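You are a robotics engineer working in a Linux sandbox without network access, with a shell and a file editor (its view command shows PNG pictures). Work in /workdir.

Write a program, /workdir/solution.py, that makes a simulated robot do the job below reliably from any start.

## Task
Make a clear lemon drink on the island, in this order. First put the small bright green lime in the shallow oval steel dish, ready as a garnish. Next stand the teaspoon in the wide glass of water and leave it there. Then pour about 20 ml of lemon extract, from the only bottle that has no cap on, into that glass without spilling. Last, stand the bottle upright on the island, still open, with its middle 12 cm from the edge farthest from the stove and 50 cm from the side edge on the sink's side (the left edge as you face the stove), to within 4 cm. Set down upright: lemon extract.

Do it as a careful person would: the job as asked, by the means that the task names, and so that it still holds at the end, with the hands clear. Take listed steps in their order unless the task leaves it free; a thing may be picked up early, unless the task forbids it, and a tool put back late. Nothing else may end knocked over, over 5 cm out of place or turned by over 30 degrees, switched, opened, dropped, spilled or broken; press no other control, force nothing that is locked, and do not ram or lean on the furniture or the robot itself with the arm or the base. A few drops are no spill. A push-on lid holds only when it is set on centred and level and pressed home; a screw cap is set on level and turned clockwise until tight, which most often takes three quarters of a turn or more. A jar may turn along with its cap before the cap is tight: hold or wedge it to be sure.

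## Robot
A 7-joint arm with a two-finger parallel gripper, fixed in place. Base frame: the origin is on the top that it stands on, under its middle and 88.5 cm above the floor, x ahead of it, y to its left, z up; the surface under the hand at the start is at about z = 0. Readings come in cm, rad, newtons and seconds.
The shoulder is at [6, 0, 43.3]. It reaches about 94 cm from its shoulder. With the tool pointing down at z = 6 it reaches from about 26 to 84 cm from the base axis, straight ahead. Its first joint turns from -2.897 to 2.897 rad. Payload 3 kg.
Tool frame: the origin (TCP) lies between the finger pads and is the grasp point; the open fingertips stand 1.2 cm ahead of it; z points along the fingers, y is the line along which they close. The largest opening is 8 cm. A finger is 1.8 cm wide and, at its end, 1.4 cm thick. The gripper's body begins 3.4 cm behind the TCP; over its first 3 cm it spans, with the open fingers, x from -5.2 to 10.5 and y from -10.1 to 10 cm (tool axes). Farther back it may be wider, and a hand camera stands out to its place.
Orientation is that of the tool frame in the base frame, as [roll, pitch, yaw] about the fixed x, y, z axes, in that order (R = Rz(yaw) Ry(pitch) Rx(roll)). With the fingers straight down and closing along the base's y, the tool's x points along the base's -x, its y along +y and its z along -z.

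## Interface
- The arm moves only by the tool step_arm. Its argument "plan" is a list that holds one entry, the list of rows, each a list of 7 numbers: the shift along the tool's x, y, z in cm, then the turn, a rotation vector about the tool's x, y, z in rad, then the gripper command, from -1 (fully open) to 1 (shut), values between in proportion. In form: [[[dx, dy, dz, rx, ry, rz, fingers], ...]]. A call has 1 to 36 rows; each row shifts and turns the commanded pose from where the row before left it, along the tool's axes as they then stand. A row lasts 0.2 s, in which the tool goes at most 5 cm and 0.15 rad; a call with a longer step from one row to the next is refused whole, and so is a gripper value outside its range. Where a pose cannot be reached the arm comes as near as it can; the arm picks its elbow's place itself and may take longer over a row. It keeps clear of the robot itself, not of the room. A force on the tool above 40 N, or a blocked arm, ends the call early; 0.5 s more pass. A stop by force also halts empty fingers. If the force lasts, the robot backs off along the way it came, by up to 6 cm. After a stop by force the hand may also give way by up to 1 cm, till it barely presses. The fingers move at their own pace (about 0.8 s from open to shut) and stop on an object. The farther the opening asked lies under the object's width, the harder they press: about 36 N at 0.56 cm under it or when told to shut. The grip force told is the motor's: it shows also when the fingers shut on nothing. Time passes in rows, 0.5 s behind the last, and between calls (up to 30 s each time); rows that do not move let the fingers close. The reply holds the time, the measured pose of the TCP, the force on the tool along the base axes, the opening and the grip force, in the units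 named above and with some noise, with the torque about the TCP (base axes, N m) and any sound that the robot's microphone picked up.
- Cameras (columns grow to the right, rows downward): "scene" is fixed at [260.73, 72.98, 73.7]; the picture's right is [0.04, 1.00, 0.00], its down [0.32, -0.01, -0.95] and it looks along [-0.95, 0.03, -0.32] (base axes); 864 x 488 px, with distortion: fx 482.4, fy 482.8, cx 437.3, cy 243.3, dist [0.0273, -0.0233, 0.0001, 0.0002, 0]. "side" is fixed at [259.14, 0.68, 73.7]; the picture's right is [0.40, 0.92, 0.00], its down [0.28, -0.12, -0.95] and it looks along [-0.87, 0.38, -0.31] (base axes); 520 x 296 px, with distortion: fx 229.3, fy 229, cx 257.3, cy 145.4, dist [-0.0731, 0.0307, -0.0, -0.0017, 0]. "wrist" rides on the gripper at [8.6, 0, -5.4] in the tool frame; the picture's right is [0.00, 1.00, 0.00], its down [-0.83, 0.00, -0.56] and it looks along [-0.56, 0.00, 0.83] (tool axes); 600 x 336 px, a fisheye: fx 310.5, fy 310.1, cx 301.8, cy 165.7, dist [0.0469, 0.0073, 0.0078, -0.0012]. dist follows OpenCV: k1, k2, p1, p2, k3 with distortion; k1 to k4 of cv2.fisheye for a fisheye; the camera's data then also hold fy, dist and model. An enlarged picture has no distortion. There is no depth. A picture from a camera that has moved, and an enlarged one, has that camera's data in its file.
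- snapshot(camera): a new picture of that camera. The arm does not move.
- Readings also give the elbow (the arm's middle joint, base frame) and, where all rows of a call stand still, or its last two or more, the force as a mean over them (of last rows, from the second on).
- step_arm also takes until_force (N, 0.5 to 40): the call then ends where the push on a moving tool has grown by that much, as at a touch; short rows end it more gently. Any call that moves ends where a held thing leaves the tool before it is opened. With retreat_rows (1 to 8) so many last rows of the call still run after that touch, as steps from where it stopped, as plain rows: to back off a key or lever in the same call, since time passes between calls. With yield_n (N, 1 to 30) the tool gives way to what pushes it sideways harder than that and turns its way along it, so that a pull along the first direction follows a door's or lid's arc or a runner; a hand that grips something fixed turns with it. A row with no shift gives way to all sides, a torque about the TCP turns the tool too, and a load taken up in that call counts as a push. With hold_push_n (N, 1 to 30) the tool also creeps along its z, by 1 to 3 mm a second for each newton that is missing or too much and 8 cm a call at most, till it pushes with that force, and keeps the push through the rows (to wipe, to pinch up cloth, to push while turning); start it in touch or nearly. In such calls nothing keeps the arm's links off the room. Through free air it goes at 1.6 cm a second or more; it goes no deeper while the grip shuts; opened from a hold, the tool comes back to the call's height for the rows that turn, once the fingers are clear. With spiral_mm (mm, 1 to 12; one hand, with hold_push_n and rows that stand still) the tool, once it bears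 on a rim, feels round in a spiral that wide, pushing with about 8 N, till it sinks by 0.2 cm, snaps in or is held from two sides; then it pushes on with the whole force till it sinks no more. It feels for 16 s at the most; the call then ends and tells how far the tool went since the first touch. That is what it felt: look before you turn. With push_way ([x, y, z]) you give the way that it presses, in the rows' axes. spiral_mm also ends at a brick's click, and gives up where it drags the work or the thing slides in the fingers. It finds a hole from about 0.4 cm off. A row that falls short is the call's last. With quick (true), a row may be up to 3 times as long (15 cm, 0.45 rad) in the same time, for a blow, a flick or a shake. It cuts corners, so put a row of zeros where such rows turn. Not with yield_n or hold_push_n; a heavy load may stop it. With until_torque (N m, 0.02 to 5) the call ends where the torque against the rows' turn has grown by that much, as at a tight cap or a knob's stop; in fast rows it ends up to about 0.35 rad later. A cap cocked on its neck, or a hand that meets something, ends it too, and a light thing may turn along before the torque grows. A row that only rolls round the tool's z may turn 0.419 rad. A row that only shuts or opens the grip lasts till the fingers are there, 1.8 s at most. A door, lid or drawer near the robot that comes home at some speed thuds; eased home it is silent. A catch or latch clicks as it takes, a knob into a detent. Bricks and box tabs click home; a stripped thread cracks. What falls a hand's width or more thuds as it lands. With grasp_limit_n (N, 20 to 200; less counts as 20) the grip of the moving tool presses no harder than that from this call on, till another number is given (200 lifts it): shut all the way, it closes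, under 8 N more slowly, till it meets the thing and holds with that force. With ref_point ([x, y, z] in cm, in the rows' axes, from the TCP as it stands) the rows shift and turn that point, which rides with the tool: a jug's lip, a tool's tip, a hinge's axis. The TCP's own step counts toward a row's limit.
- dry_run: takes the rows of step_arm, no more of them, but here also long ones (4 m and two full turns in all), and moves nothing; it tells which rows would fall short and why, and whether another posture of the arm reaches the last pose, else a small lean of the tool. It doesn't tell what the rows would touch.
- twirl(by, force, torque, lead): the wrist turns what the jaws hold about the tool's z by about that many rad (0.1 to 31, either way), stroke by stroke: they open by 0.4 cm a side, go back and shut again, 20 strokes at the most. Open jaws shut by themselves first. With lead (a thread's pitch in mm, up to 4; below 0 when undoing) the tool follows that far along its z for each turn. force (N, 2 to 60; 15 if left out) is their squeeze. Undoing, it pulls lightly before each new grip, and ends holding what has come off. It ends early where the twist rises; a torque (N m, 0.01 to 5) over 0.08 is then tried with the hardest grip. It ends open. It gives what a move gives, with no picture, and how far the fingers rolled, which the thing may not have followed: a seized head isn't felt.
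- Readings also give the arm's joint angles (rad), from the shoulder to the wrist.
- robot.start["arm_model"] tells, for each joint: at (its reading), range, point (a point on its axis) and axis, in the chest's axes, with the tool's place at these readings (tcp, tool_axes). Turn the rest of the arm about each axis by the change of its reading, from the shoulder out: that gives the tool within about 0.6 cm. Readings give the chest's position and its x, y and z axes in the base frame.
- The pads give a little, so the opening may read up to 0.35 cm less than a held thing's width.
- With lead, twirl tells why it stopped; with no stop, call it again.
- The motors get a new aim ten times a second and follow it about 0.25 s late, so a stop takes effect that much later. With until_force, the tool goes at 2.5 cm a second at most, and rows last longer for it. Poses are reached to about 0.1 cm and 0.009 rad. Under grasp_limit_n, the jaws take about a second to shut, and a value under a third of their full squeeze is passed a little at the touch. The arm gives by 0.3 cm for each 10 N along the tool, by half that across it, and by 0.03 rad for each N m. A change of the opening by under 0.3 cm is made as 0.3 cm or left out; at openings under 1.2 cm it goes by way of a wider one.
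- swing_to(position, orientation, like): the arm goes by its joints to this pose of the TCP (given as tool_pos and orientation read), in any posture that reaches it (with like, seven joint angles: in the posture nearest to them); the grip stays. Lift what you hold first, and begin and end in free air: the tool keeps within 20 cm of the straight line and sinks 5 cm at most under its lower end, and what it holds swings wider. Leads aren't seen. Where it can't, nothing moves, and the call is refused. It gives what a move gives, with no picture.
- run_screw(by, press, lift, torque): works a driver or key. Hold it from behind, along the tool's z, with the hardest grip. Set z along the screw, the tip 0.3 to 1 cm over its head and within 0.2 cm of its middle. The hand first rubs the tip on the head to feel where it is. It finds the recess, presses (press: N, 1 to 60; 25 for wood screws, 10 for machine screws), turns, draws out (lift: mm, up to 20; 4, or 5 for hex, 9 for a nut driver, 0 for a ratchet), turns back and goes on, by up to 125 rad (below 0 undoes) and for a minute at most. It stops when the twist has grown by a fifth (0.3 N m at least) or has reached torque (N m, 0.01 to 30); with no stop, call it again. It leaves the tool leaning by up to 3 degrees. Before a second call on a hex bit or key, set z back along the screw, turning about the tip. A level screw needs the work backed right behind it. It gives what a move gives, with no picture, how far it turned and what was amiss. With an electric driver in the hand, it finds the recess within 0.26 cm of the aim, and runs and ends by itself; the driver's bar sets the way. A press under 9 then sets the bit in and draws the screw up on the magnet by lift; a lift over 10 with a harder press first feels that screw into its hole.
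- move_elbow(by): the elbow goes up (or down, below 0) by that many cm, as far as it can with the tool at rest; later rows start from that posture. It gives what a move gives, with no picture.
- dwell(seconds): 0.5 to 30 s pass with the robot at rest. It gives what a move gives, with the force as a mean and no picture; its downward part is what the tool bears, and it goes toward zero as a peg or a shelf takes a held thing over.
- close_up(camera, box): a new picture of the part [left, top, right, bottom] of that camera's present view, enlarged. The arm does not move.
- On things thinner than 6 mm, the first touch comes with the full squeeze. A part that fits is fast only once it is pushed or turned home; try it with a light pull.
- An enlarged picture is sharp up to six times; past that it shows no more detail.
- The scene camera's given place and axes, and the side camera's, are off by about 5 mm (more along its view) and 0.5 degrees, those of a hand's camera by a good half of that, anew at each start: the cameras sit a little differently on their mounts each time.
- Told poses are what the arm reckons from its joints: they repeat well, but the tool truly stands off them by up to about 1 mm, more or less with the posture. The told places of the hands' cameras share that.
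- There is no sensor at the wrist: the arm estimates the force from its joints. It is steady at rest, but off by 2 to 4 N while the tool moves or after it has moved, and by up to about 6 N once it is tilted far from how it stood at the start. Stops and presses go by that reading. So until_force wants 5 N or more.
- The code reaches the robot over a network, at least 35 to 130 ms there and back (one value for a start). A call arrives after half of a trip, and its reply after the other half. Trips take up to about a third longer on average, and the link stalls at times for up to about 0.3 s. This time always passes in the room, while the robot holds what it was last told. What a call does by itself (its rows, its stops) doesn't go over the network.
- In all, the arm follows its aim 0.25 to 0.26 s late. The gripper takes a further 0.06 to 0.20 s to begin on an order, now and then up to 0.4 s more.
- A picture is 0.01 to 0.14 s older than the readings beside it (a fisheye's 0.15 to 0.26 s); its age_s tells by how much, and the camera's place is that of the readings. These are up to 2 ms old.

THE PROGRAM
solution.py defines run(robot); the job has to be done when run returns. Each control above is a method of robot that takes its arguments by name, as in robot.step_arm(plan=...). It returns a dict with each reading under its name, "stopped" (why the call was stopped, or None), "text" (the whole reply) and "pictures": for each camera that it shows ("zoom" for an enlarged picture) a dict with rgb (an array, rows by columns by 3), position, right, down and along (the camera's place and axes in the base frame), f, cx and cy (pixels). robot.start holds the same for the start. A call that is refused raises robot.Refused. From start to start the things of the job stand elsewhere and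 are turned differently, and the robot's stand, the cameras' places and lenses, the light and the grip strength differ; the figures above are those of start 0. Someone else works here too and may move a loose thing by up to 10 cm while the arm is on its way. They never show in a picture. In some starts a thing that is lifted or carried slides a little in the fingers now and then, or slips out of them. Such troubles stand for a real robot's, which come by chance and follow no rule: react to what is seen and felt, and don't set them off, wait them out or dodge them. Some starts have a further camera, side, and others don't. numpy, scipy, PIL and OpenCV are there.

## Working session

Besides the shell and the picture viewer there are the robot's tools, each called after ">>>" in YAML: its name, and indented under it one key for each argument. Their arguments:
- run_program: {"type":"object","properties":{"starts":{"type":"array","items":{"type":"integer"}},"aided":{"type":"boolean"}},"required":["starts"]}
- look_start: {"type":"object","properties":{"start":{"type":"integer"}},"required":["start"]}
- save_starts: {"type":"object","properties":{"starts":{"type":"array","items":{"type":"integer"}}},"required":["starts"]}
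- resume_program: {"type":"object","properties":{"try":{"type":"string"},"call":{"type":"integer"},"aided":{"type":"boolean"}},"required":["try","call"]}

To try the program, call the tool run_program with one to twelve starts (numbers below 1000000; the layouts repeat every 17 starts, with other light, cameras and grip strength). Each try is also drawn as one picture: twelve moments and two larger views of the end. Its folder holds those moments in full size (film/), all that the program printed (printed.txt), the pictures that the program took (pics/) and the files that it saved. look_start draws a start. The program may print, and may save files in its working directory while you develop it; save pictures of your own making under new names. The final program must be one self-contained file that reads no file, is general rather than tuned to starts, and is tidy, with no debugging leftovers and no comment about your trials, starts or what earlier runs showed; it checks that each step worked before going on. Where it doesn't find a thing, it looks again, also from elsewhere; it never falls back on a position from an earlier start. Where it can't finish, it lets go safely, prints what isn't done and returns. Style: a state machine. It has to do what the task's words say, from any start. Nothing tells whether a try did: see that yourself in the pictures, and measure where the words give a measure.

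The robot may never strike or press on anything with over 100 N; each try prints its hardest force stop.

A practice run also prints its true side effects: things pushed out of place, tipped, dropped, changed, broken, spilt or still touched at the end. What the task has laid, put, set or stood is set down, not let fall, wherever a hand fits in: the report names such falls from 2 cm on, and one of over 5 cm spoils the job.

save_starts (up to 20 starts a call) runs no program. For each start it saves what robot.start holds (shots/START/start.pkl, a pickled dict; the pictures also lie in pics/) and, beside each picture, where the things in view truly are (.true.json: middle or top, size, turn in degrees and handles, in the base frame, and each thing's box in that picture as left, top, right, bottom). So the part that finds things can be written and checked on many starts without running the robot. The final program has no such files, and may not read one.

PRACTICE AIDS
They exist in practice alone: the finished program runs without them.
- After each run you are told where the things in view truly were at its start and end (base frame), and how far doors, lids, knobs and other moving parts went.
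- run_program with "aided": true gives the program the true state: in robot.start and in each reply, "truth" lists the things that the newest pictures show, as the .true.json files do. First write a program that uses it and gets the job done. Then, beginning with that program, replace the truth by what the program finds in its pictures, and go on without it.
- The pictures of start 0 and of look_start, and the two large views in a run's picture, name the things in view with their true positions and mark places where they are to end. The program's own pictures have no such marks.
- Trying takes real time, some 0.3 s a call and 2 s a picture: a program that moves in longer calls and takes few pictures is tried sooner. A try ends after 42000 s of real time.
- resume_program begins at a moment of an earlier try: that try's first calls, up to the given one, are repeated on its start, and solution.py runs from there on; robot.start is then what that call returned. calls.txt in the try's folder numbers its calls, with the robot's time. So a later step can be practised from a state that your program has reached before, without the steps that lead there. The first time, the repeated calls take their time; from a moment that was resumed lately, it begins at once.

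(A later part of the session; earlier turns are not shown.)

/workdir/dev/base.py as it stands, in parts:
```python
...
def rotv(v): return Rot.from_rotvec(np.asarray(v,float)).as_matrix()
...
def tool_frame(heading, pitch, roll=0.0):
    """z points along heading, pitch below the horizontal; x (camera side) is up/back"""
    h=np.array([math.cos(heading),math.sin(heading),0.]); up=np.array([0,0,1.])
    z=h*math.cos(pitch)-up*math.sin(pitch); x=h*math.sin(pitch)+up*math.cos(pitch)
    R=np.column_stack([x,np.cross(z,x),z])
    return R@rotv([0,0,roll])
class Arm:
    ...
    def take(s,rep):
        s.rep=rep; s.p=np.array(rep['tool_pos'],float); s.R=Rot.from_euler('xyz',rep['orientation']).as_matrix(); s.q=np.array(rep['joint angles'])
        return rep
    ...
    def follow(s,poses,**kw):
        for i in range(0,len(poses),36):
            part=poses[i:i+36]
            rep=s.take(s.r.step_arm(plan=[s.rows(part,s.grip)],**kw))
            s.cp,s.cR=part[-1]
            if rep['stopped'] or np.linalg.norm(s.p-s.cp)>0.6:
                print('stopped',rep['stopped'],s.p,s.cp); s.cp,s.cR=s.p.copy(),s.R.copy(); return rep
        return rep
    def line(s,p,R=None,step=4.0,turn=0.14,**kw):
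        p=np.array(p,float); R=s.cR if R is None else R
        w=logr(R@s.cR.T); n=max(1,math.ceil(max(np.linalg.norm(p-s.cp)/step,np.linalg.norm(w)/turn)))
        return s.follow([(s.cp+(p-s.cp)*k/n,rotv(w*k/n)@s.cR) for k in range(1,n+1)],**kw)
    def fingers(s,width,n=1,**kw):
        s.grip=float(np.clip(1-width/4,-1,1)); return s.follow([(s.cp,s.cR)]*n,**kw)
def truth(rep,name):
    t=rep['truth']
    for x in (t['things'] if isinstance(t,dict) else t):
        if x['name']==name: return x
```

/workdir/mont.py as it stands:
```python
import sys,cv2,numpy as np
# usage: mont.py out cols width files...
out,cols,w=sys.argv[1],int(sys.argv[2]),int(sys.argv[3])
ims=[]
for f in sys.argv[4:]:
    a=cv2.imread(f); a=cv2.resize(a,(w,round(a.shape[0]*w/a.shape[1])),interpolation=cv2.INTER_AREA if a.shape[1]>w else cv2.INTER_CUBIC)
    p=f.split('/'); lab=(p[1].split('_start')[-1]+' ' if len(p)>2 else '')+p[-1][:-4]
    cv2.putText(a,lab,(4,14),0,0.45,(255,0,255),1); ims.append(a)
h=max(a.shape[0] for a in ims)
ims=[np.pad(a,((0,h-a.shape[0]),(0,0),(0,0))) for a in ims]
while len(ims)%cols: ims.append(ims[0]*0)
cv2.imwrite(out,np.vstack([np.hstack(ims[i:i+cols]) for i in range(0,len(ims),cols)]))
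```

View /workdir/v/m.png

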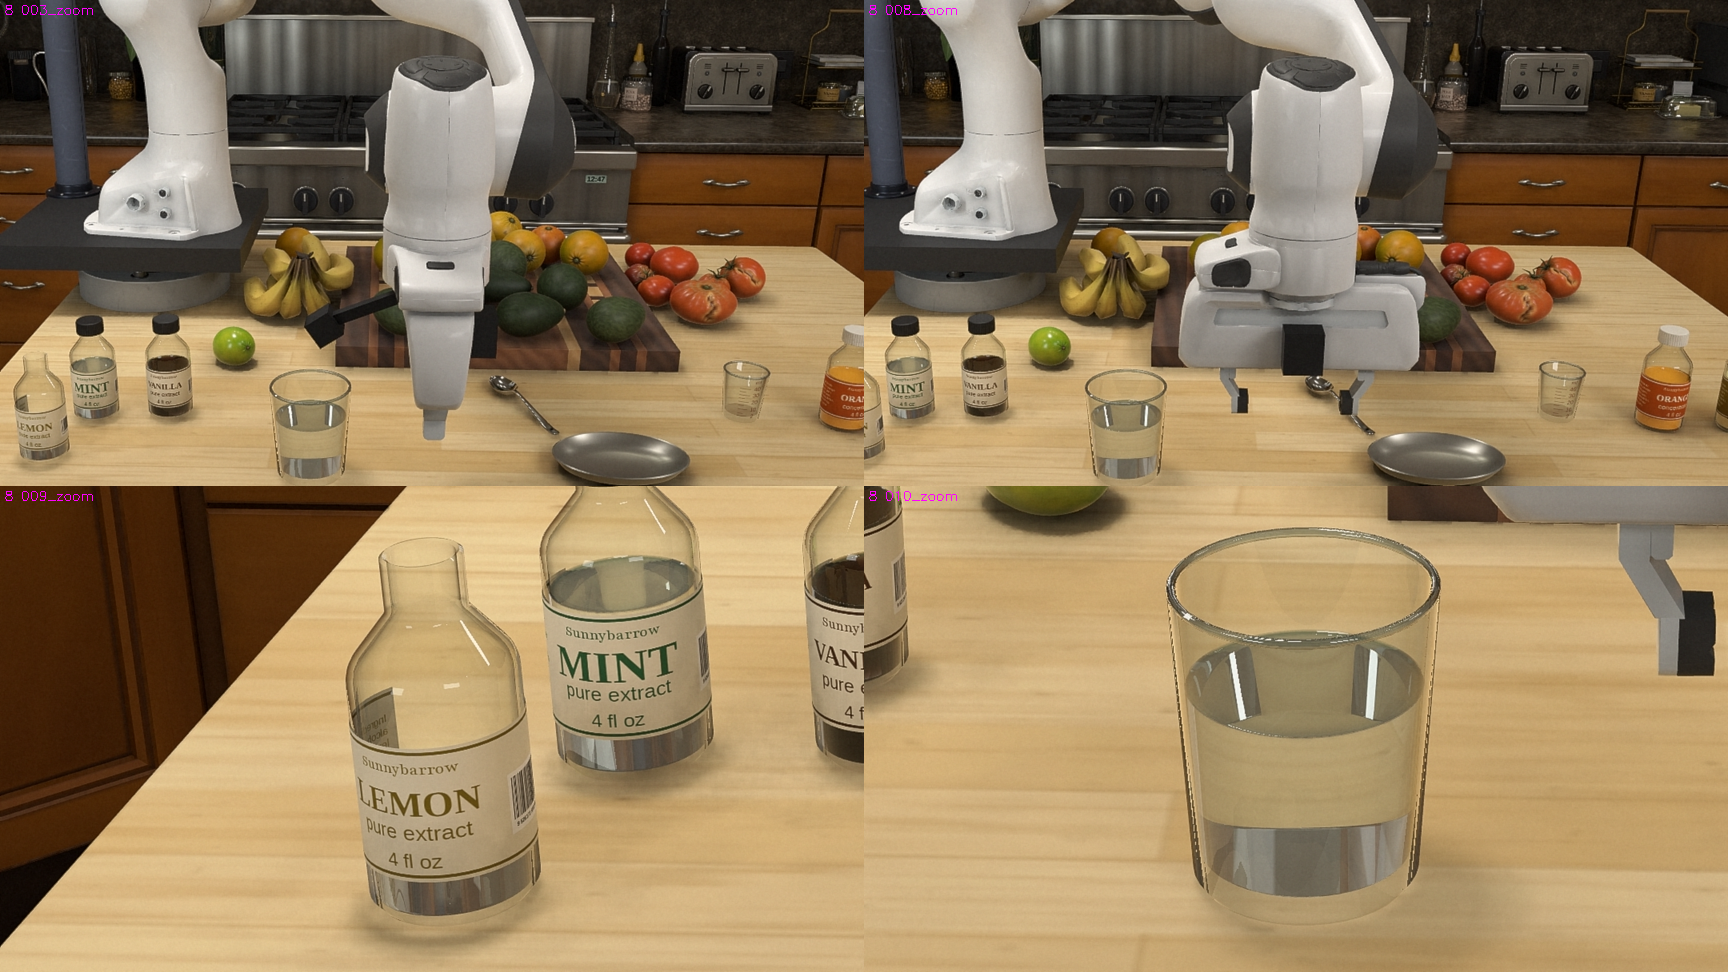

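```bash
cd /workdir; cat > dev/kin.py <<'E'
def skew_rot(a, t):
    K=np.array([[0,-a[2],a[1]],[a[2],0,-a[0]],[-a[1],a[0],0]])
    return np.eye(3)+np.sin(t)[:,None,None]*K+(1-np.cos(t))[:,None,None]*(K@K)
class Kin:
    def __init__(s,start):
        m=start['arm_model']; c=np.array(start['chest position'])
        s.at=np.array(m['at']); s.lo,s.hi=np.array(m['range']).T
        s.pt=np.array(m['point'])+c; s.ax=np.array(m['axis']); s.ax/=np.linalg.norm(s.ax,axis=1)[:,None]
        s.tcp=np.array(m['tcp'])+c; s.tR=Rot.from_matrix(np.array(m['tool_axes']).T).as_matrix()
    def fk(s,q):
        q=np.atleast_2d(q); n=len(q); R=np.tile(np.eye(3),(n,1,1)); t=np.zeros((n,3)); P=[];A=[]
        for j in range(7):
            p=R@s.pt[j]+t; P.append(p); A.append(R@s.ax[j])
            R=R@skew_rot(s.ax[j],q[:,j]-s.at[j]); t=p-R@s.pt[j]
        return R@s.tcp+t, R@s.tR, np.stack(P,1), np.stack(A,1)
    def ik(s,q,p,R,it=12,null=0.0):
        q=np.array(np.atleast_2d(q),float)
        for _ in range(it):
            tp,tR,P,A=s.fk(q)
            e=np.hstack([(p-tp)/30,Rot.from_matrix(R@tR.transpose(0,2,1)).as_rotvec()])
            J=np.concatenate([np.cross(A,tp[:,None]-P)/30,A],2).transpose(0,2,1)
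            Ji=J.transpose(0,2,1)@np.linalg.inv(J@J.transpose(0,2,1)+1e-3*np.eye(6))
            d=(Ji@e[...,None])[...,0]
            if null:
                u=(2*q-s.lo-s.hi)/(s.hi-s.lo); g=-null*u**5
                d+=g-(Ji@(J@g[...,None]))[...,0]
            d*=np.minimum(1,0.4/np.maximum(abs(d).max(1),1e-9))[:,None]
            q=np.clip(q+d,s.lo,s.hi)
        tp,tR,P,A=s.fk(q)
        return q,np.linalg.norm(p-tp,axis=1)+30*Rot.from_matrix(R@tR.transpose(0,2,1)).magnitude()
E
cat dev/base.py dev/kin.py > dev/lib.py
cat > t1.py <<'E'
import sys; sys.path.insert(0,'dev')
from lib import *
np.set_printoptions(precision=2,suppress=True,linewidth=160)
st=pickle.load(open('shots/8/start.pkl','rb')); k=Kin(st); D=math.radians
print(k.fk([-0.267, 0.6, -0.885, 1.833, 0.557, 0.976, -1.393])[:2])
print(k.fk(np.zeros(7)))
rng=np.random.default_rng(0)
for b in [(-0.3,-51.2),(1.4,-40.1),(7.7,-72.7)]:
  for ph in (20,35):
    for h in range(-180,180,30):
        N=200; q0=np.tile([-1.6,0.5,0,2,0,0.8,0],(N,1))+rng.normal(size=(N,7))*[.6,.3,.6,.3,1.5,.6,1.5]
        q,e=k.ik(np.clip(q0,k.lo,k.hi),np.array([*b,5.]),tool_frame(D(h),D(ph)),40,0.1)
        m=np.minimum(q-k.lo,k.hi-q).min(1); P=k.fk(q)[2]; ok=(e<0.2)&(P[:,3,2]>35)
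        if ok.any(): i=np.argmax(np.where(ok,m,-1)); print(b,ph,h,ok.sum(),q[i],round(m[i],2),P[i,3],P[i,5])
E
python3 t1.py
```

```text
(array([[ 38.  , -55.08,  30.07]]), array([[[-1., -0.,  0.],
        [-0.,  1., -0.],
        [-0., -0., -1.]]]))
(array([[ -2.77,  -0.  , 133.99]]), array([[[ 1., -0.,  0.],
        [ 0.,  1.,  0.],
        [-0., -0.,  1.]]]), array([[[  6.02,  -0.01,  43.29],
        [  6.02,  -0.01,  43.29],
        [  6.02,  -0.01,  74.89],
        [ 14.27,  -0.01,  74.89],
        [  6.02,  -0.  , 113.29],
        [  6.02,  -0.  , 113.29],
        [ -2.77,  -0.01, 123.99]]]), array([[[ 0.,  0.,  1.],
        [-0.,  1.,  0.],
        [-0., -0.,  1.],
        [-0.,  1., -0.],
        [ 0.,  0.,  1.],
        [-0.,  1., -0.],
        [ 0.,  0.,  1.]]]))
(-0.3, -51.2) 20 -180 145 [-1.35  0.97 -0.01  1.88 -1.26  1.29 -0.3 ] 0.76 [ 12.6  -30.02  54.38] [ 16.27 -48.61  19.97]
(-0.3, -51.2) 20 -150 121 [-1.4   0.87  0.    2.14 -1.87  1.18 -0.13] 0.86 [ 11.08 -29.08  57.3 ] [ 13.39 -41.97  20.27]
(-0.3, -51.2) 20 -120 97 [-0.6   1.15 -0.71  2.23 -2.34  0.75  0.54] 0.52 [ 28.78 -22.27  50.59] [ 12.06 -38.86  19.16]
(-0.3, -51.2) 20 -90 126 [-2.54  1.01  0.56  2.33  2.74  1.09 -0.51] 0.13 [-16.57 -20.93  54.2 ] [ -4.58 -34.38  19.3 ]
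(-0.3, -51.2) 20 -60 100 [-2.14  0.86  0.18  2.23  2.17  1.08 -0.03] 0.69 [ -8.57 -25.36  57.83] [ -8.72 -37.08  20.34]
(-0.3, -51.2) 20 -30 128 [-2.02  0.91 -0.    2.03  1.58  1.21  0.21] 0.82 [ -6.9  -27.12  56.14] [-13.66 -41.33  20.15]
(-0.3, -51.2) 20 0 153 [-2.03  1.03  0.01  1.73  1.03  1.4   0.35] 0.69 [ -7.74 -28.2   52.39] [-16.93 -48.16  19.83]
(-0.3, -51.2) 20 30 158 [-1.96  1.21  0.02  1.33  0.62  1.7   0.37] 0.52 [ -6.14 -30.12  46.79] [-16.31 -56.76  19.78]
(-0.3, -51.2) 20 60 166 [-1.83  1.43  0.03  0.88  0.27  2.03  0.24] 0.3 [ -2.18 -31.42  39.69] [-10.36 -64.47  20.11]
(-0.3, -51.2) 20 90 170 [-1.65  1.54 -0.02  0.65 -0.08  2.17 -0.09] 0.19 [  3.48 -31.74  35.96] [  0.47 -67.64  20.32]
(-0.3, -51.2) 20 120 168 [-1.49  1.32 -0.02  1.1  -0.43  1.88 -0.32] 0.41 [  8.48 -32.58  43.16] [ 10.4  -64.18  19.92]
(-0.3, -51.2) 20 150 161 [-1.38  1.12 -0.03  1.53 -0.79  1.54 -0.38] 0.61 [ 11.88 -31.51  49.64] [ 15.77 -56.68  19.74]
(-0.3, -51.2) 35 -180 143 [-1.44  0.85 -0.01  1.99 -1.25  1.02 -0.35] 0.87 [  9.82 -29.    57.85] [ 11.92 -48.15  23.62]
(-0.3, -51.2) 35 -150 136 [-1.11  0.84 -0.38  2.15 -1.76  0.64 -0.16] 0.89 [ 15.98 -26.99  58.76] [  9.38 -44.02  23.98]
(-0.3, -51.2) 35 -120 73 [-1.19  0.8  -0.34  2.24 -2.57  0.71  0.16] 0.29 [ 13.79 -27.07  59.84] [  6.9  -41.53  23.98]
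(-0.3, -51.2) 35 -60 97 [-2.19  0.8   0.32  2.2   2.21  0.68 -0.01] 0.66 [ -8.31 -24.38  59.65] [ -6.3  -40.91  24.07]
(-0.3, -51.2) 35 -30 139 [-1.9   0.81 -0.01  2.09  1.58  0.95  0.29] 0.92 [ -3.44 -26.96  59.13] [ -9.53 -42.94  23.77]
(-0.3, -51.2) 35 0 142 [-1.95  0.9   0.01  1.87  1.    1.12  0.38] 0.83 [ -5.06 -27.78  56.43] [-12.58 -47.9   23.55]
(-0.3, -51.2) 35 30 162 [-1.91  1.02  0.02  1.59  0.57  1.38  0.35] 0.7 [ -4.26 -29.55  52.7 ] [-12.41 -54.68  23.63]
(-0.3, -51.2) 35 60 168 [-1.8   1.14  0.01  1.34  0.24  1.6   0.19] 0.59 [ -1.23 -31.32  49.11] [ -7.73 -60.76  23.94]
(-0.3, -51.2) 35 90 176 [-1.66  1.17 -0.01  1.27 -0.07  1.66 -0.06] 0.56 [  3.16 -32.19  48.09] [  0.25 -63.12  24.06]
(-0.3, -51.2) 35 120 174 [-1.52  1.09 -0.02  1.45 -0.38  1.51 -0.28] 0.64 [  7.34 -31.8   50.64] [  7.9  -60.45  23.78]
(-0.3, -51.2) 35 150 153 [-1.44  0.96 -0.02  1.73 -0.75  1.25 -0.39] 0.76 [  9.79 -30.44  54.53] [ 12.   -54.46  23.54]
(1.4, -40.1) 20 -180 155 [-1.5   0.88  0.21  2.19 -1.36  1.39 -0.06] 0.85 [  9.72 -29.26  57.34] [ 17.85 -39.58  20.33]
(1.4, -40.1) 20 -150 131 [-0.6   0.96 -0.55  2.39 -1.57  0.77  0.13] 0.64 [ 28.2  -20.58  55.6 ] [ 16.24 -32.87  20.27]
(1.4, -40.1) 20 -120 87 [-0.31  1.17 -0.68  2.49 -2.21  0.77  0.71] 0.55 [ 34.54 -14.63  49.61] [ 14.96 -28.1   18.34]
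(1.4, -40.1) 20 -90 146 [-0.25  1.37 -0.64  2.61 -2.59  1.27  1.02] 0.28 [ 36.12 -12.69  43.06] [  8.9  -22.22  16.39]
(1.4, -40.1) 20 -60 114 [-2.3   0.82  0.18  2.5   2.11  1.18 -0.22] 0.54 [-11.89 -22.34  59.02] [ -8.56 -26.78  20.13]
(1.4, -40.1) 20 -30 124 [-2.08  0.82 -0.02  2.32  1.57  1.24  0.  ] 0.72 [ -8.18 -25.04  58.74] [-12.84 -31.88  20.34]
(1.4, -40.1) 20 0 146 [-2.01  0.89 -0.05  2.08  1.06  1.34  0.13] 0.84 [ -7.08 -26.73  56.74] [-15.07 -38.94  20.27]
(1.4, -40.1) 20 30 160 [-1.99  0.98  0.02  1.84  0.59  1.47  0.2 ] 0.75 [ -6.41 -28.25  53.99] [-13.78 -46.81  20.17]
(1.4, -40.1) 20 60 177 [-1.83  1.06  0.01  1.64  0.25  1.65  0.12] 0.66 [ -2.02 -30.6   51.43] [ -7.76 -53.82  20.28]
(1.4, -40.1) 20 90 168 [-1.64  1.09 -0.    1.58 -0.07  1.69 -0.04] 0.64 [  3.69 -31.73  50.72] [  1.73 -56.54  20.33]
(1.4, -40.1) 20 120 175 [-1.47  1.03 -0.01  1.71 -0.4   1.58 -0.17] 0.7 [  9.06 -31.22  52.42] [ 10.92 -53.63  20.22]
(1.4, -40.1) 20 150 158 [-1.33  0.94 -0.02  1.95 -0.76  1.39 -0.2 ] 0.79 [ 13.12 -29.55  55.27] [ 16.56 -46.85  20.18]
(1.4, -40.1) 35 -180 145 [-2.01  0.87  0.58  2.29 -1.59  1.39 -0.09] 0.75 [ -2.01 -27.86  58.33] [ 13.33 -39.34  24.05]
(1.4, -40.1) 35 -150 135 [-0.42  1.07 -0.84  2.4  -1.68  0.25  0.22] 0.64 [ 31.2  -18.01  53.72] [ 12.77 -35.74  23.9 ]
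(1.4, -40.1) 35 -120 96 [-0.77  0.82 -0.53  2.53 -2.54  0.78  0.47] 0.33 [ 23.09 -22.54  59.64] [ 11.11 -31.31  23.28]
(1.4, -40.1) 35 -60 96 [-2.2   0.7   0.22  2.51  2.26  0.88 -0.16] 0.53 [ -8.02 -22.49  62.38] [ -5.81 -30.43  23.98]
(1.4, -40.1) 35 -30 125 [-2.21  0.72  0.2   2.39  1.58  0.83  0.05] 0.65 [ -8.6  -22.65  61.74] [ -8.7  -33.76  24.06]
(1.4, -40.1) 35 0 156 [-1.41  0.88 -0.54  2.19  1.38  1.39  0.06] 0.84 [  6.58 -29.23  57.87] [-10.52 -39.58  24.06]
(1.4, -40.1) 35 30 165 [-1.93  0.83  0.02  2.04  0.6   1.17  0.2 ] 0.9 [ -4.07 -27.04  58.59] [ -9.9  -44.56  23.92]
(1.4, -40.1) 35 60 173 [-1.81  0.89  0.01  1.89  0.24  1.31  0.12] 0.84 [ -0.83 -28.91  56.88] [ -5.45 -49.94  24.02]
(1.4, -40.1) 35 90 172 [-1.65  0.9  -0.01  1.85 -0.06  1.35 -0.04] 0.83 [  3.7  -29.83  56.42] [  1.73 -52.01  24.07]
(1.4, -40.1) 35 120 173 [-1.5   0.86 -0.02  1.94 -0.39  1.26 -0.17] 0.86 [  7.9  -29.34  57.53] [  8.66 -49.74  23.97]
(1.4, -40.1) 35 150 159 [-1.51  0.8   0.08  2.11 -0.85  1.15 -0.16] 0.93 [  8.4  -28.33  59.38] [ 12.49 -44.84  23.97]
(7.7, -72.7) 20 -150 125 [-1.35  1.24  0.    1.29 -1.61  1.12 -0.65] 0.48 [ 13.32 -31.76  45.62] [ 19.81 -59.58  18.67]
(7.7, -72.7) 20 -120 78 [-1.36  1.12 -0.1   1.54 -2.25  0.81 -0.33] 0.61 [ 11.94 -31.46  49.79] [ 13.5  -56.87  19.88]
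(7.7, -72.7) 20 -60 105 [-1.84  1.13  0.23  1.53  2.26  0.73  0.24] 0.6 [ -0.56 -31.39  49.53] [  1.26 -57.33  20.1 ]
(7.7, -72.7) 20 -30 129 [-1.74  1.23 -0.01  1.33  1.67  1.09  0.63] 0.5 [  0.52 -32.07  46.21] [ -4.45 -59.73  18.77]
(7.7, -72.7) 35 -180 130 [-1.31  1.46 -0.06  0.78 -0.89  1.34 -0.91] 0.27 [ 13.8  -31.39  38.66] [ 21.55 -65.76  21.3 ]
(7.7, -72.7) 35 -150 142 [-1.4   1.16 -0.01  1.35 -1.43  0.88 -0.79] 0.57 [ 11.47 -31.83  48.26] [ 16.18 -60.61  21.95]
(7.7, -72.7) 35 -120 158 [-1.53  1.08  0.03  1.5  -2.12  0.57 -0.61] 0.65 [  7.53 -31.74  50.88] [  9.76 -59.09  22.78]
(7.7, -72.7) 35 -60 179 [-1.55  1.08 -0.04  1.5   2.19  0.55  0.59] 0.65 [  6.43 -31.76  50.94] [  5.55 -59.21  22.86]
(7.7, -72.7) 35 -30 120 [-1.68  1.15 -0.    1.38  1.49  0.85  0.78] 0.58 [  2.45 -32.03  48.67] [ -0.78 -60.69  22.01]
(7.7, -72.7) 35 0 152 [-1.78  1.41  0.05  0.88  0.94  1.29  0.89] 0.32 [ -0.21 -31.93  40.3 ] [ -6.08 -65.86  21.4 ]
```

```bash
cd /workdir; cat >> dev/base.py <<'E'
def zoom(robot,P,half,cam='scene'):
    c=robot.start['pictures'][cam]; d=np.asarray(P)-c['position']; z=d@c['along']; u=c['cx']+c['f']*(d@c['right'])/z; v=c['cy']+c['f']*(d@c['down'])/z; h=half*c['f']/z
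    H,W=c['rgb'].shape[:2]
    return robot.close_up(camera=cam,box=[int(max(0,u-h)),int(max(0,v-h)),int(min(W,u+h)),int(min(H,v+h))])['pictures']['zoom']
D=math.radians
np.set_printoptions(precision=2,suppress=True,linewidth=160)
E
cat > dev/e2.py <<'E'
def run(robot):
    a=Arm(robot)
    b=np.array(truth(robot.start,'lemon extract bottle')['centre']); g=np.array(truth(robot.start,'tasting glass')['centre'])
    R=tool_frame(D(30),D(20))
    W=np.array([b[0],b[1]-4,25.])
    r=a.take(robot.swing_to(position=[b[0],b[1]-4,30.],orientation=list(Rot.from_matrix(R).as_euler('xyz')),like=[-1.96,1.0,0.02,1.33,0.62,1.7,0.37])); a.cp,a.cR=a.p.copy(),a.R.copy(); print(r['text'])
    def weigh(tag):
        a.line(W-[0,0,3],R); a.line(W,R,step=1); r=robot.dwell(seconds=8); f1=r['mean force']; t1=r['torque']
        a.line(W+[0,0,3],R); a.line(W,R,step=1); r=robot.dwell(seconds=8); print(tag,f1,r['mean force'],t1,r['torque'],r['joint angles'])
    weigh('empty'); weigh('empty'); a.line(W+[10,-5,5],tool_frame(D(10),D(40))); weigh('empty')
    G=np.array([b[0],b[1],4.8]); pre=G-7*R[:,2]
    a.line([*pre[:2],25],R); a.line(pre); robot.snapshot(camera='wrist'); a.line(G,step=1.5); r=a.fingers(0,n=4); print(r['text']); robot.snapshot(camera='wrist'); zoom(robot,G,14)
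    a.line(G+[0,0,15],step=2); weigh('full'); weigh('full'); a.line(W+[10,-5,5],tool_frame(D(10),D(20))); weigh('full')
    zoom(robot,g,6)
    # pour
    h=D(45); az=D(0); R0=tool_frame(h,D(20)); d=np.array([math.cos(az),math.sin(az),0]); ax=np.cross([0,0,1],d)
    lip=np.array([0,0,10.7-4.8])+1.15*d
    def pose(t):
        T=rotv(ax*D(t)); zl=np.interp(t,[0,45,65,80],[22,17,12.5,11.3]); L=np.array([g[0],g[1],zl])-1.0*d
        return L-T@lip,T@R0
    a.line(*pose(0),step=3)
    a.follow([pose(t) for t in np.arange(3,61,3)])
    t0=60
    for t in (66,72,76,80,83,86,89,92):
        r=a.follow([pose(x) for x in np.arange(t0+1,t+0.5,1)]); t0=t
        print(t,r['clock'],r['stopped'],[l for l in r['text'].split('\n') if 'sound' in l or 'hear' in l],list(r)[10:],r['ft_force'])
        zoom(robot,g+[-3,0,4],9); robot.snapshot(camera='wrist'); r=robot.dwell(seconds=3); print(r['mean force'],r['clock'])
    a.follow([pose(t) for t in np.arange(t0-4,-1,-4)]); zoom(robot,g,6)
    weigh('after');weigh('after')
E
cat dev/base.py dev/kin.py dev/e2.py > solution.py
```

```text
(no output)
```

>>> run_program:
  starts: [8]
  aided: true

```text
start 8: the program ran to its end; ended at 243 s after 96 calls; force stops 0; side effects: lemon extract is still touched; picture: runs/003_start8/film.png
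truly, at the start (base frame, cm): lime middle [15.5, -27.4, 2.3], turned -44.0 degrees; steel spoon rest middle [57.4, -52.4, 0.9], turned 0.0 degrees; teaspoon middle [49.7, -39.2, 0.7], turned 113.0 degrees; glass top [26.9, -53.9, 0.9], turned -29.0 degrees; two-tier wire stand middle [164.2, 151.5, 18.1], turned 0.0 degrees; lemon extract bottle middle [-0.3, -51.2, 5.4], turned -5.0 degrees; tasting glass middle [26.9, -53.9, 4.6], turned -29.0 degrees; island top top [48.1, -22.5, 0.0], turned 0.0 degrees; avocado middle [41.1, -19.0, 6.0], turned 0.0 degrees; avocado middle [35.7, -23.3, 5.7], turned 0.0 degrees; avocado middle [52.2, -24.0, 5.6], turned 0.0 degrees; avocado middle [48.5, -12.1, 5.3], turned 0.0 degrees; avocado middle [57.7, -14.4, 6.0], turned 0.0 degrees; avocado middle [42.6, -4.5, 6.4], turned 0.0 degrees; avocado middle [50.6, -5.5, 6.2], turned 0.0 degrees; avocado middle [62.9, -24.8, 5.6], turned 0.0 degrees
truly, at the end (base frame, cm): lime middle [15.5, -27.4, 2.3], turned -44.0 degrees; steel spoon rest middle [57.4, -52.4, 0.9], turned 0.0 degrees; teaspoon middle [49.7, -39.2, 0.7], turned 113.0 degrees; glass top [26.9, -53.9, 0.9], turned -29.0 degrees; two-tier wire stand middle [164.2, 151.5, 18.1], turned 0.0 degrees; lemon extract bottle middle [-0.3, -55.4, 25.6], turned -6.0 degrees; tasting glass middle [26.9, -53.9, 4.6], turned -29.0 degrees; mint extract bottle cap middle [2.5, -42.0, 10.3], turned 6.0 degrees; vanilla extract bottle cap middle [10.5, -41.2, 10.3], turned -3.0 degrees; mint extract bottle middle [2.5, -42.0, 5.4], turned 6.0 degrees; lemon extract bottle cap middle [-5.0, -60.0, 0.7], turned 0.0 degrees; vanilla extract bottle middle [10.5, -41.2, 5.4], turned -3.0 degrees
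truly, parts that move: left island drawer slides from 0 (shut) to 380 (open) mm: 0 at the start, 0 to 0 on the way, 0 at the end
k: 76.8
tool_pos: [-0.23, -51.17, 4.78]
orientation: [-3.133, -1.225, 0.515]
ft_force: [-0.3, 1.5, -2.1]
mean force: [-0.16, 1.47, -2.04]
torque: [0.2, 0.0, -0.26]
opening: 4.56
gripper_force: 45.4
joint angles: [-1.939, 1.216, -0.007, 1.323, 0.639, 1.71, 0.365]
elbow: [-5.8, -30.29, 46.51]
joints allow a turn about the tool's z of: [1.745, -4.538]
chest position: [0.02, -0.01, 43.29]
chest axes: [[1.0, 0.0, 0.0], [0.0, 1.0, 0.0], [0.0, 0.0, 1.0]]
full [-0.44, -3.05, -2.74] [-0.13, -0.5, -1.89] [0.29, 0.14, -0.01] [0.26, 0.21, 0.13] [-1.943, 0.866, 0.003, 1.407, 0.675, 1.918, 0.539]
full [0.5, -0.64, -1.75] [1.67, -0.66, -2.46] [0.1, 0.14, -0.17] [0.23, 0.2, 0.11] [-1.932, 0.864, -0.012, 1.407, 0.682, 1.923, 0.534]
full [-1.01, -1.17, -2.75] [1.72, -0.67, -1.02] [0.36, 0.04, -0.11] [0.15, 0.33, 0.14] [-1.925, 0.866, -0.023, 1.403, 0.689, 1.929, 0.527]
66 154.2 None [] ['elbow', "joints allow a turn about the tool's z of", 'chest position', 'chest axes', 'truth', 'pictures'] [-2.4, -0.9, -3.3]
[-2.48, -0.93, -3.33] 157.9
72 159.8 None [] ['elbow', "joints allow a turn about the tool's z of", 'chest position', 'chest axes', 'truth', 'pictures'] [0.6, 1.0, -3.6]
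[0.57, 0.99, -3.59] 163.6
76 165.0 None [] ['elbow', "joints allow a turn about the tool's z of", 'chest position', 'chest axes', 'truth', 'pictures'] [-1.3, -0.3, -2.4]
[-1.34, -0.31, -2.34] 168.8
80 170.2 None [] ['elbow', "joints allow a turn about the tool's z of", 'chest position', 'chest axes', 'truth', 'pictures'] [-1.4, 0.3, -2.8]
[-1.42, 0.26, -2.78] 174.0
83 175.2 None [] ['elbow', "joints allow a turn about the tool's z of", 'chest position', 'chest axes', 'truth', 'pictures'] [0.1, -0.7, -3.8]
[0.25, -0.64, -3.84] 179.0
86 180.2 None [] ['elbow', "joints allow a turn about the tool's z of", 'chest position', 'chest axes', 'truth', 'pictures'] [-2.0, -1.7, -5.1]
[-2.08, -1.65, -5.07] 184.0
89 185.2 None [] ['elbow', "joints allow a turn about the tool's z of", 'chest position', 'chest axes', 'truth', 'pictures'] [-1.2, 0.5, -5.1]
[-1.9, 0.87, -4.84] 189.0
92 190.4 None [] ['elbow', "joints allow a turn about the tool's z of", 'chest position', 'chest axes', 'truth', 'pictures'] [-2.3, 0.2, -2.5]
[-2.35, 0.19, -2.58] 194.2
after [0.57, -1.19, -2.97] [1.19, -0.85, -2.78] [0.34, 0.02, 0.01] [0.19, 0.06, 0.28] [-1.934, 0.874, -0.009, 1.389, 0.682, 1.929, 0.536]
after [2.08, -2.31, -2.55] [1.88, 0.24, -1.72] [0.3, 0.22, 0.09] [0.18, 0.16, 0.11] [-1.944, 0.871, 0.005, 1.395, 0.674, 1.923, 0.539]
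```

```bash
cd /workdir; R=runs/003_start8/pics; ls $R/*.png | xargs -n1 basename | tr '\n' ' '; python3 mont.py v/m.png 3 600 $(ls $R/*zoom.png | sed -n '1,2p;4p;6,11p');  python3 mont.py v/m2.png 3 600 $(ls $R/*wrist.png | sed -n '2,3p;5,11p')
```

```text
000_scene.png 000_side.png 000_wrist.png 030_wrist.png 034_wrist.png 035_zoom.png 062_zoom.png 067_zoom.png 068_wrist.png 071_zoom.png 072_wrist.png 076_zoom.png 077_wrist.png 080_zoom.png 081_wrist.png 085_zoom.png 086_wrist.png 089_zoom.png 090_wrist.png 094_zoom.png 095_wrist.png 098_zoom.png 099_wrist.png 103_zoom.png 
```

View /workdir/v/m.png

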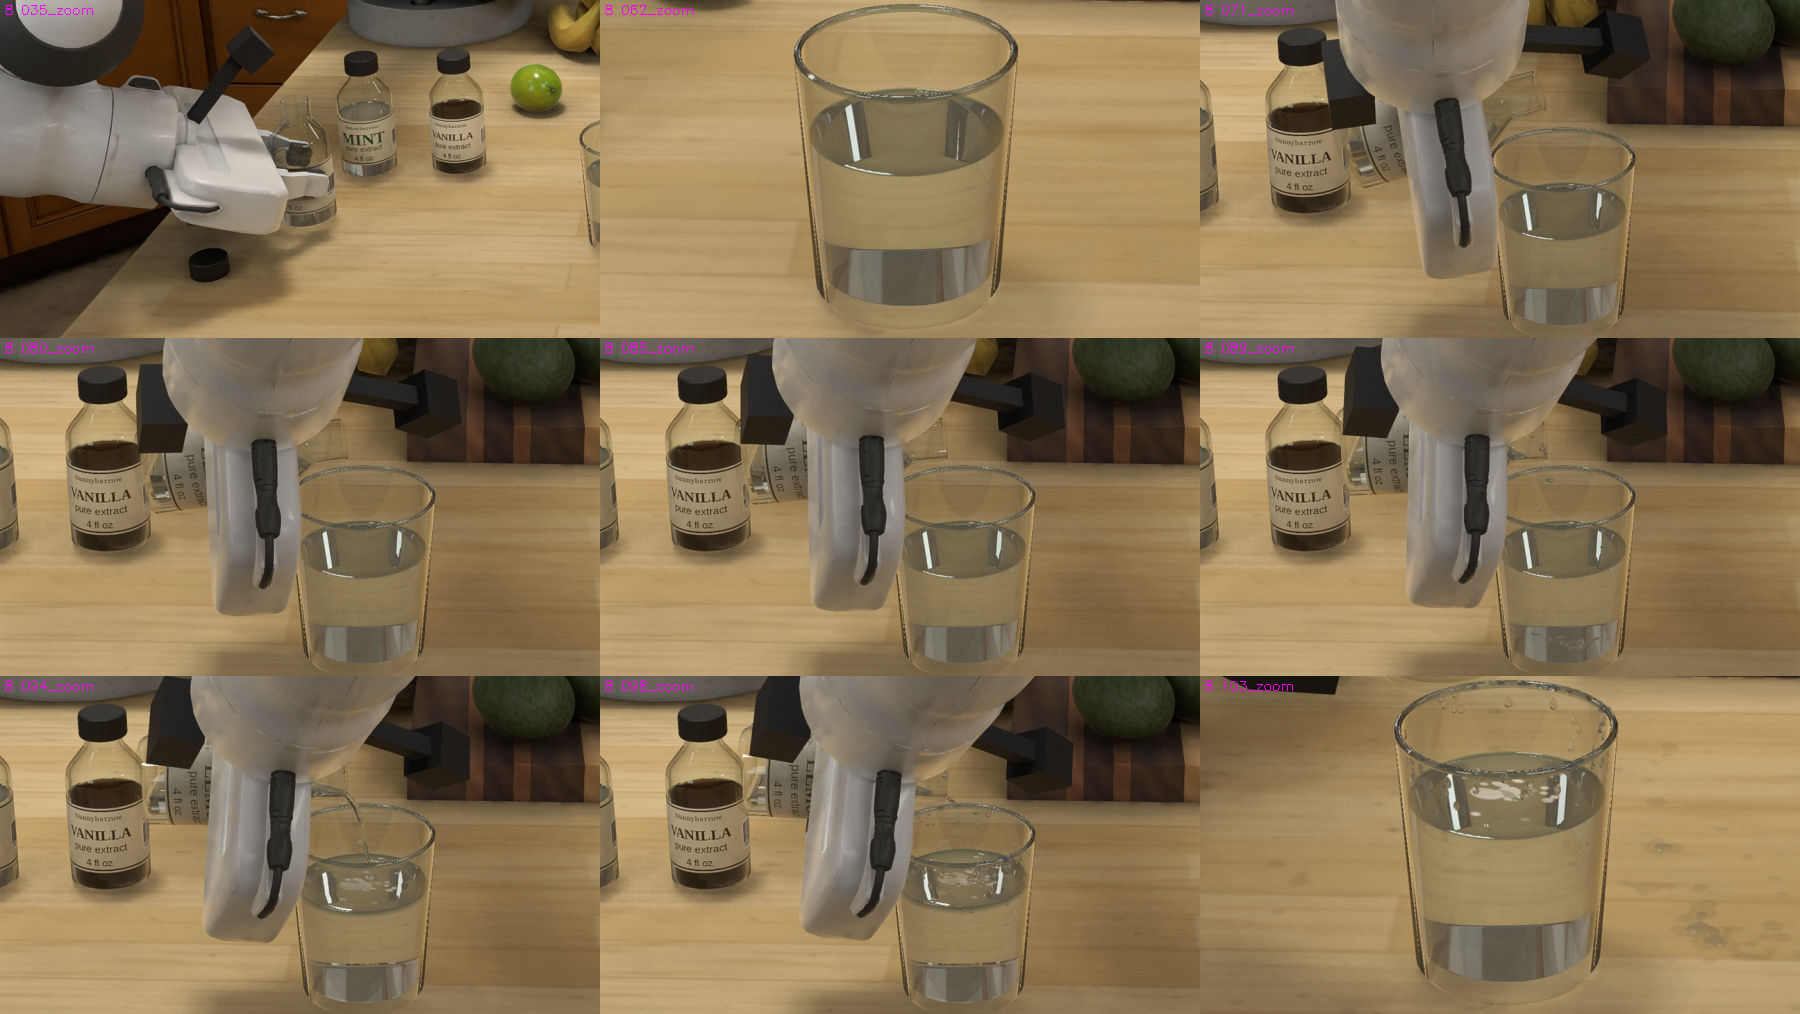

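View /workdir/v/m2.png

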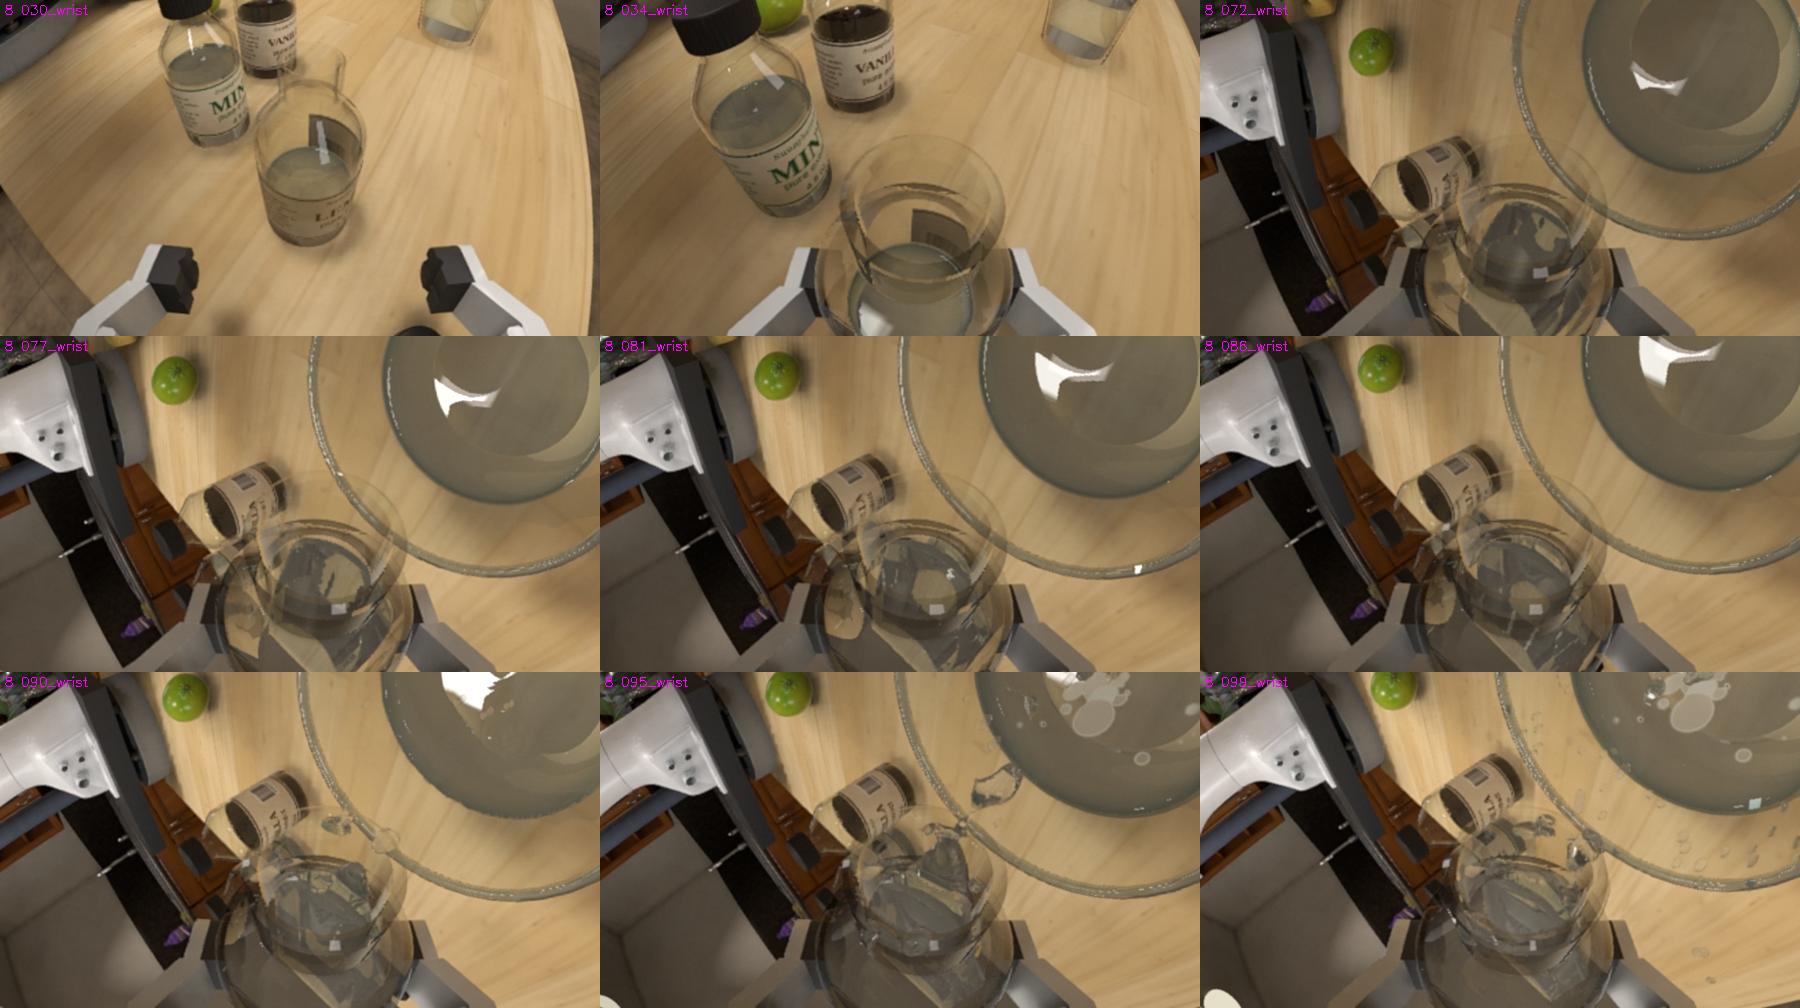

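```bash
cd /workdir; cat > dev/cam.py <<'E'
def project(c,P):
    d=np.asarray(P,float)-c['position']; x,y,z=d@c['right'],d@c['down'],d@c['along']
    if c.get('model')=='fisheye':
        r=np.hypot(x,y)+1e-9; t=np.arctan2(r,z); k=c['dist']; t2=np.minimum(t*t,2.5)
        s=t*(1+t2*(k[0]+t2*(k[1]+t2*(k[2]+t2*k[3]))))/r; x,y=x*s,y*s
    else:
        z=np.maximum(z,1e-3); x,y=x/z,y/z
        if c.get('dist') is not None:
            k=c['dist']; r2=x*x+y*y; s=1+r2*(k[0]+r2*(k[1]+r2*k[4]))
            x,y=x*s+2*k[2]*x*y+k[3]*(r2+2*x*x),y*s+k[2]*(r2+2*y*y)+2*k[3]*x*y
    return np.stack([c['cx']+c['f']*x,c['cy']+c.get('fy',c['f'])*y],-1)
def load(path):
    path=path[:-4] if path.endswith('.png') else path
    c=json.load(open(path+'.json')); c={k:(np.array(v) if isinstance(v,list) else v) for k,v in c.items()}
    c['rgb']=cv2.imread(path+'.png')[...,::-1].copy(); return c
def sample(img,uv):
    uv=np.asarray(uv,np.float32); sh=uv.shape[:-1]; u=uv.reshape(-1,2); n=len(u); m=-n%1000
    u=np.vstack([u,np.zeros((m,2),np.float32)]).reshape(-1,1000,2)
    o=cv2.remap(img,u,None,cv2.INTER_LINEAR,borderMode=cv2.BORDER_REPLICATE)
    return o.reshape((-1,)+img.shape[2:])[:n].reshape(sh+img.shape[2:])
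def circ(c,r,z,n=200):
    t=np.linspace(0,2*np.pi,n,endpoint=False); return np.stack([c[0]+r*np.cos(t),c[1]+r*np.sin(t),np.full(n,z)],1)
def draw(img,c,P,col=(255,0,255),s=1):
    for u in (project(c,P)+0.5)*s-0.5:
        if 0<=u[0]<img.shape[1]-1 and 0<=u[1]<img.shape[0]-1: img[int(round(u[1])),int(round(u[0]))]=col
def save(n,img): cv2.imwrite(n,np.ascontiguousarray(img[...,::-1]))
E
cat dev/base.py dev/kin.py dev/cam.py > dev/lib.py
cat > t2.py <<'E'
import sys; sys.path.insert(0,'dev')
from lib import *
# rectify onto the vertical plane through the object's axis
outs=[]
for f,ctr in (('runs/003_start8/pics/062_zoom',(26.9,-53.9)),('runs/003_start8/pics/103_zoom',(26.9,-53.9)),('runs/002_start8/pics/009_zoom',(-0.3,-51.2))):
    c=load(f); v=np.array(ctr)-c['position'][:2]; v/=np.linalg.norm(v); e=np.array([v[1],-v[0],0])
    S=60; u,z=np.meshgrid(np.arange(-5*S,5*S)/S,np.arange(13*S,-2*S,-1)/S)
    P=np.array([*ctr,0])+u[...,None]*e+z[...,None]*[0,0,1]
    im=sample(c['rgb'],project(c,P)).copy()
    for k in range(-1,13): cv2.putText(im,str(k),(0,(13-k)*S),0,0.4,(255,0,255)); im[(13-k)*S,::6]=(255,0,255)
    for k in range(-4,5): im[::6,(5+k)*S]=(255,0,255)
    outs.append(im); print(np.degrees(np.arctan2(c['position'][2]-5,np.linalg.norm(ctr-c['position'][:2]))))
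save('v/m.png',np.hstack(outs))
E
python3 t2.py
```

```text
27.16227184105915
27.16227184105915
25.036244178943367
```

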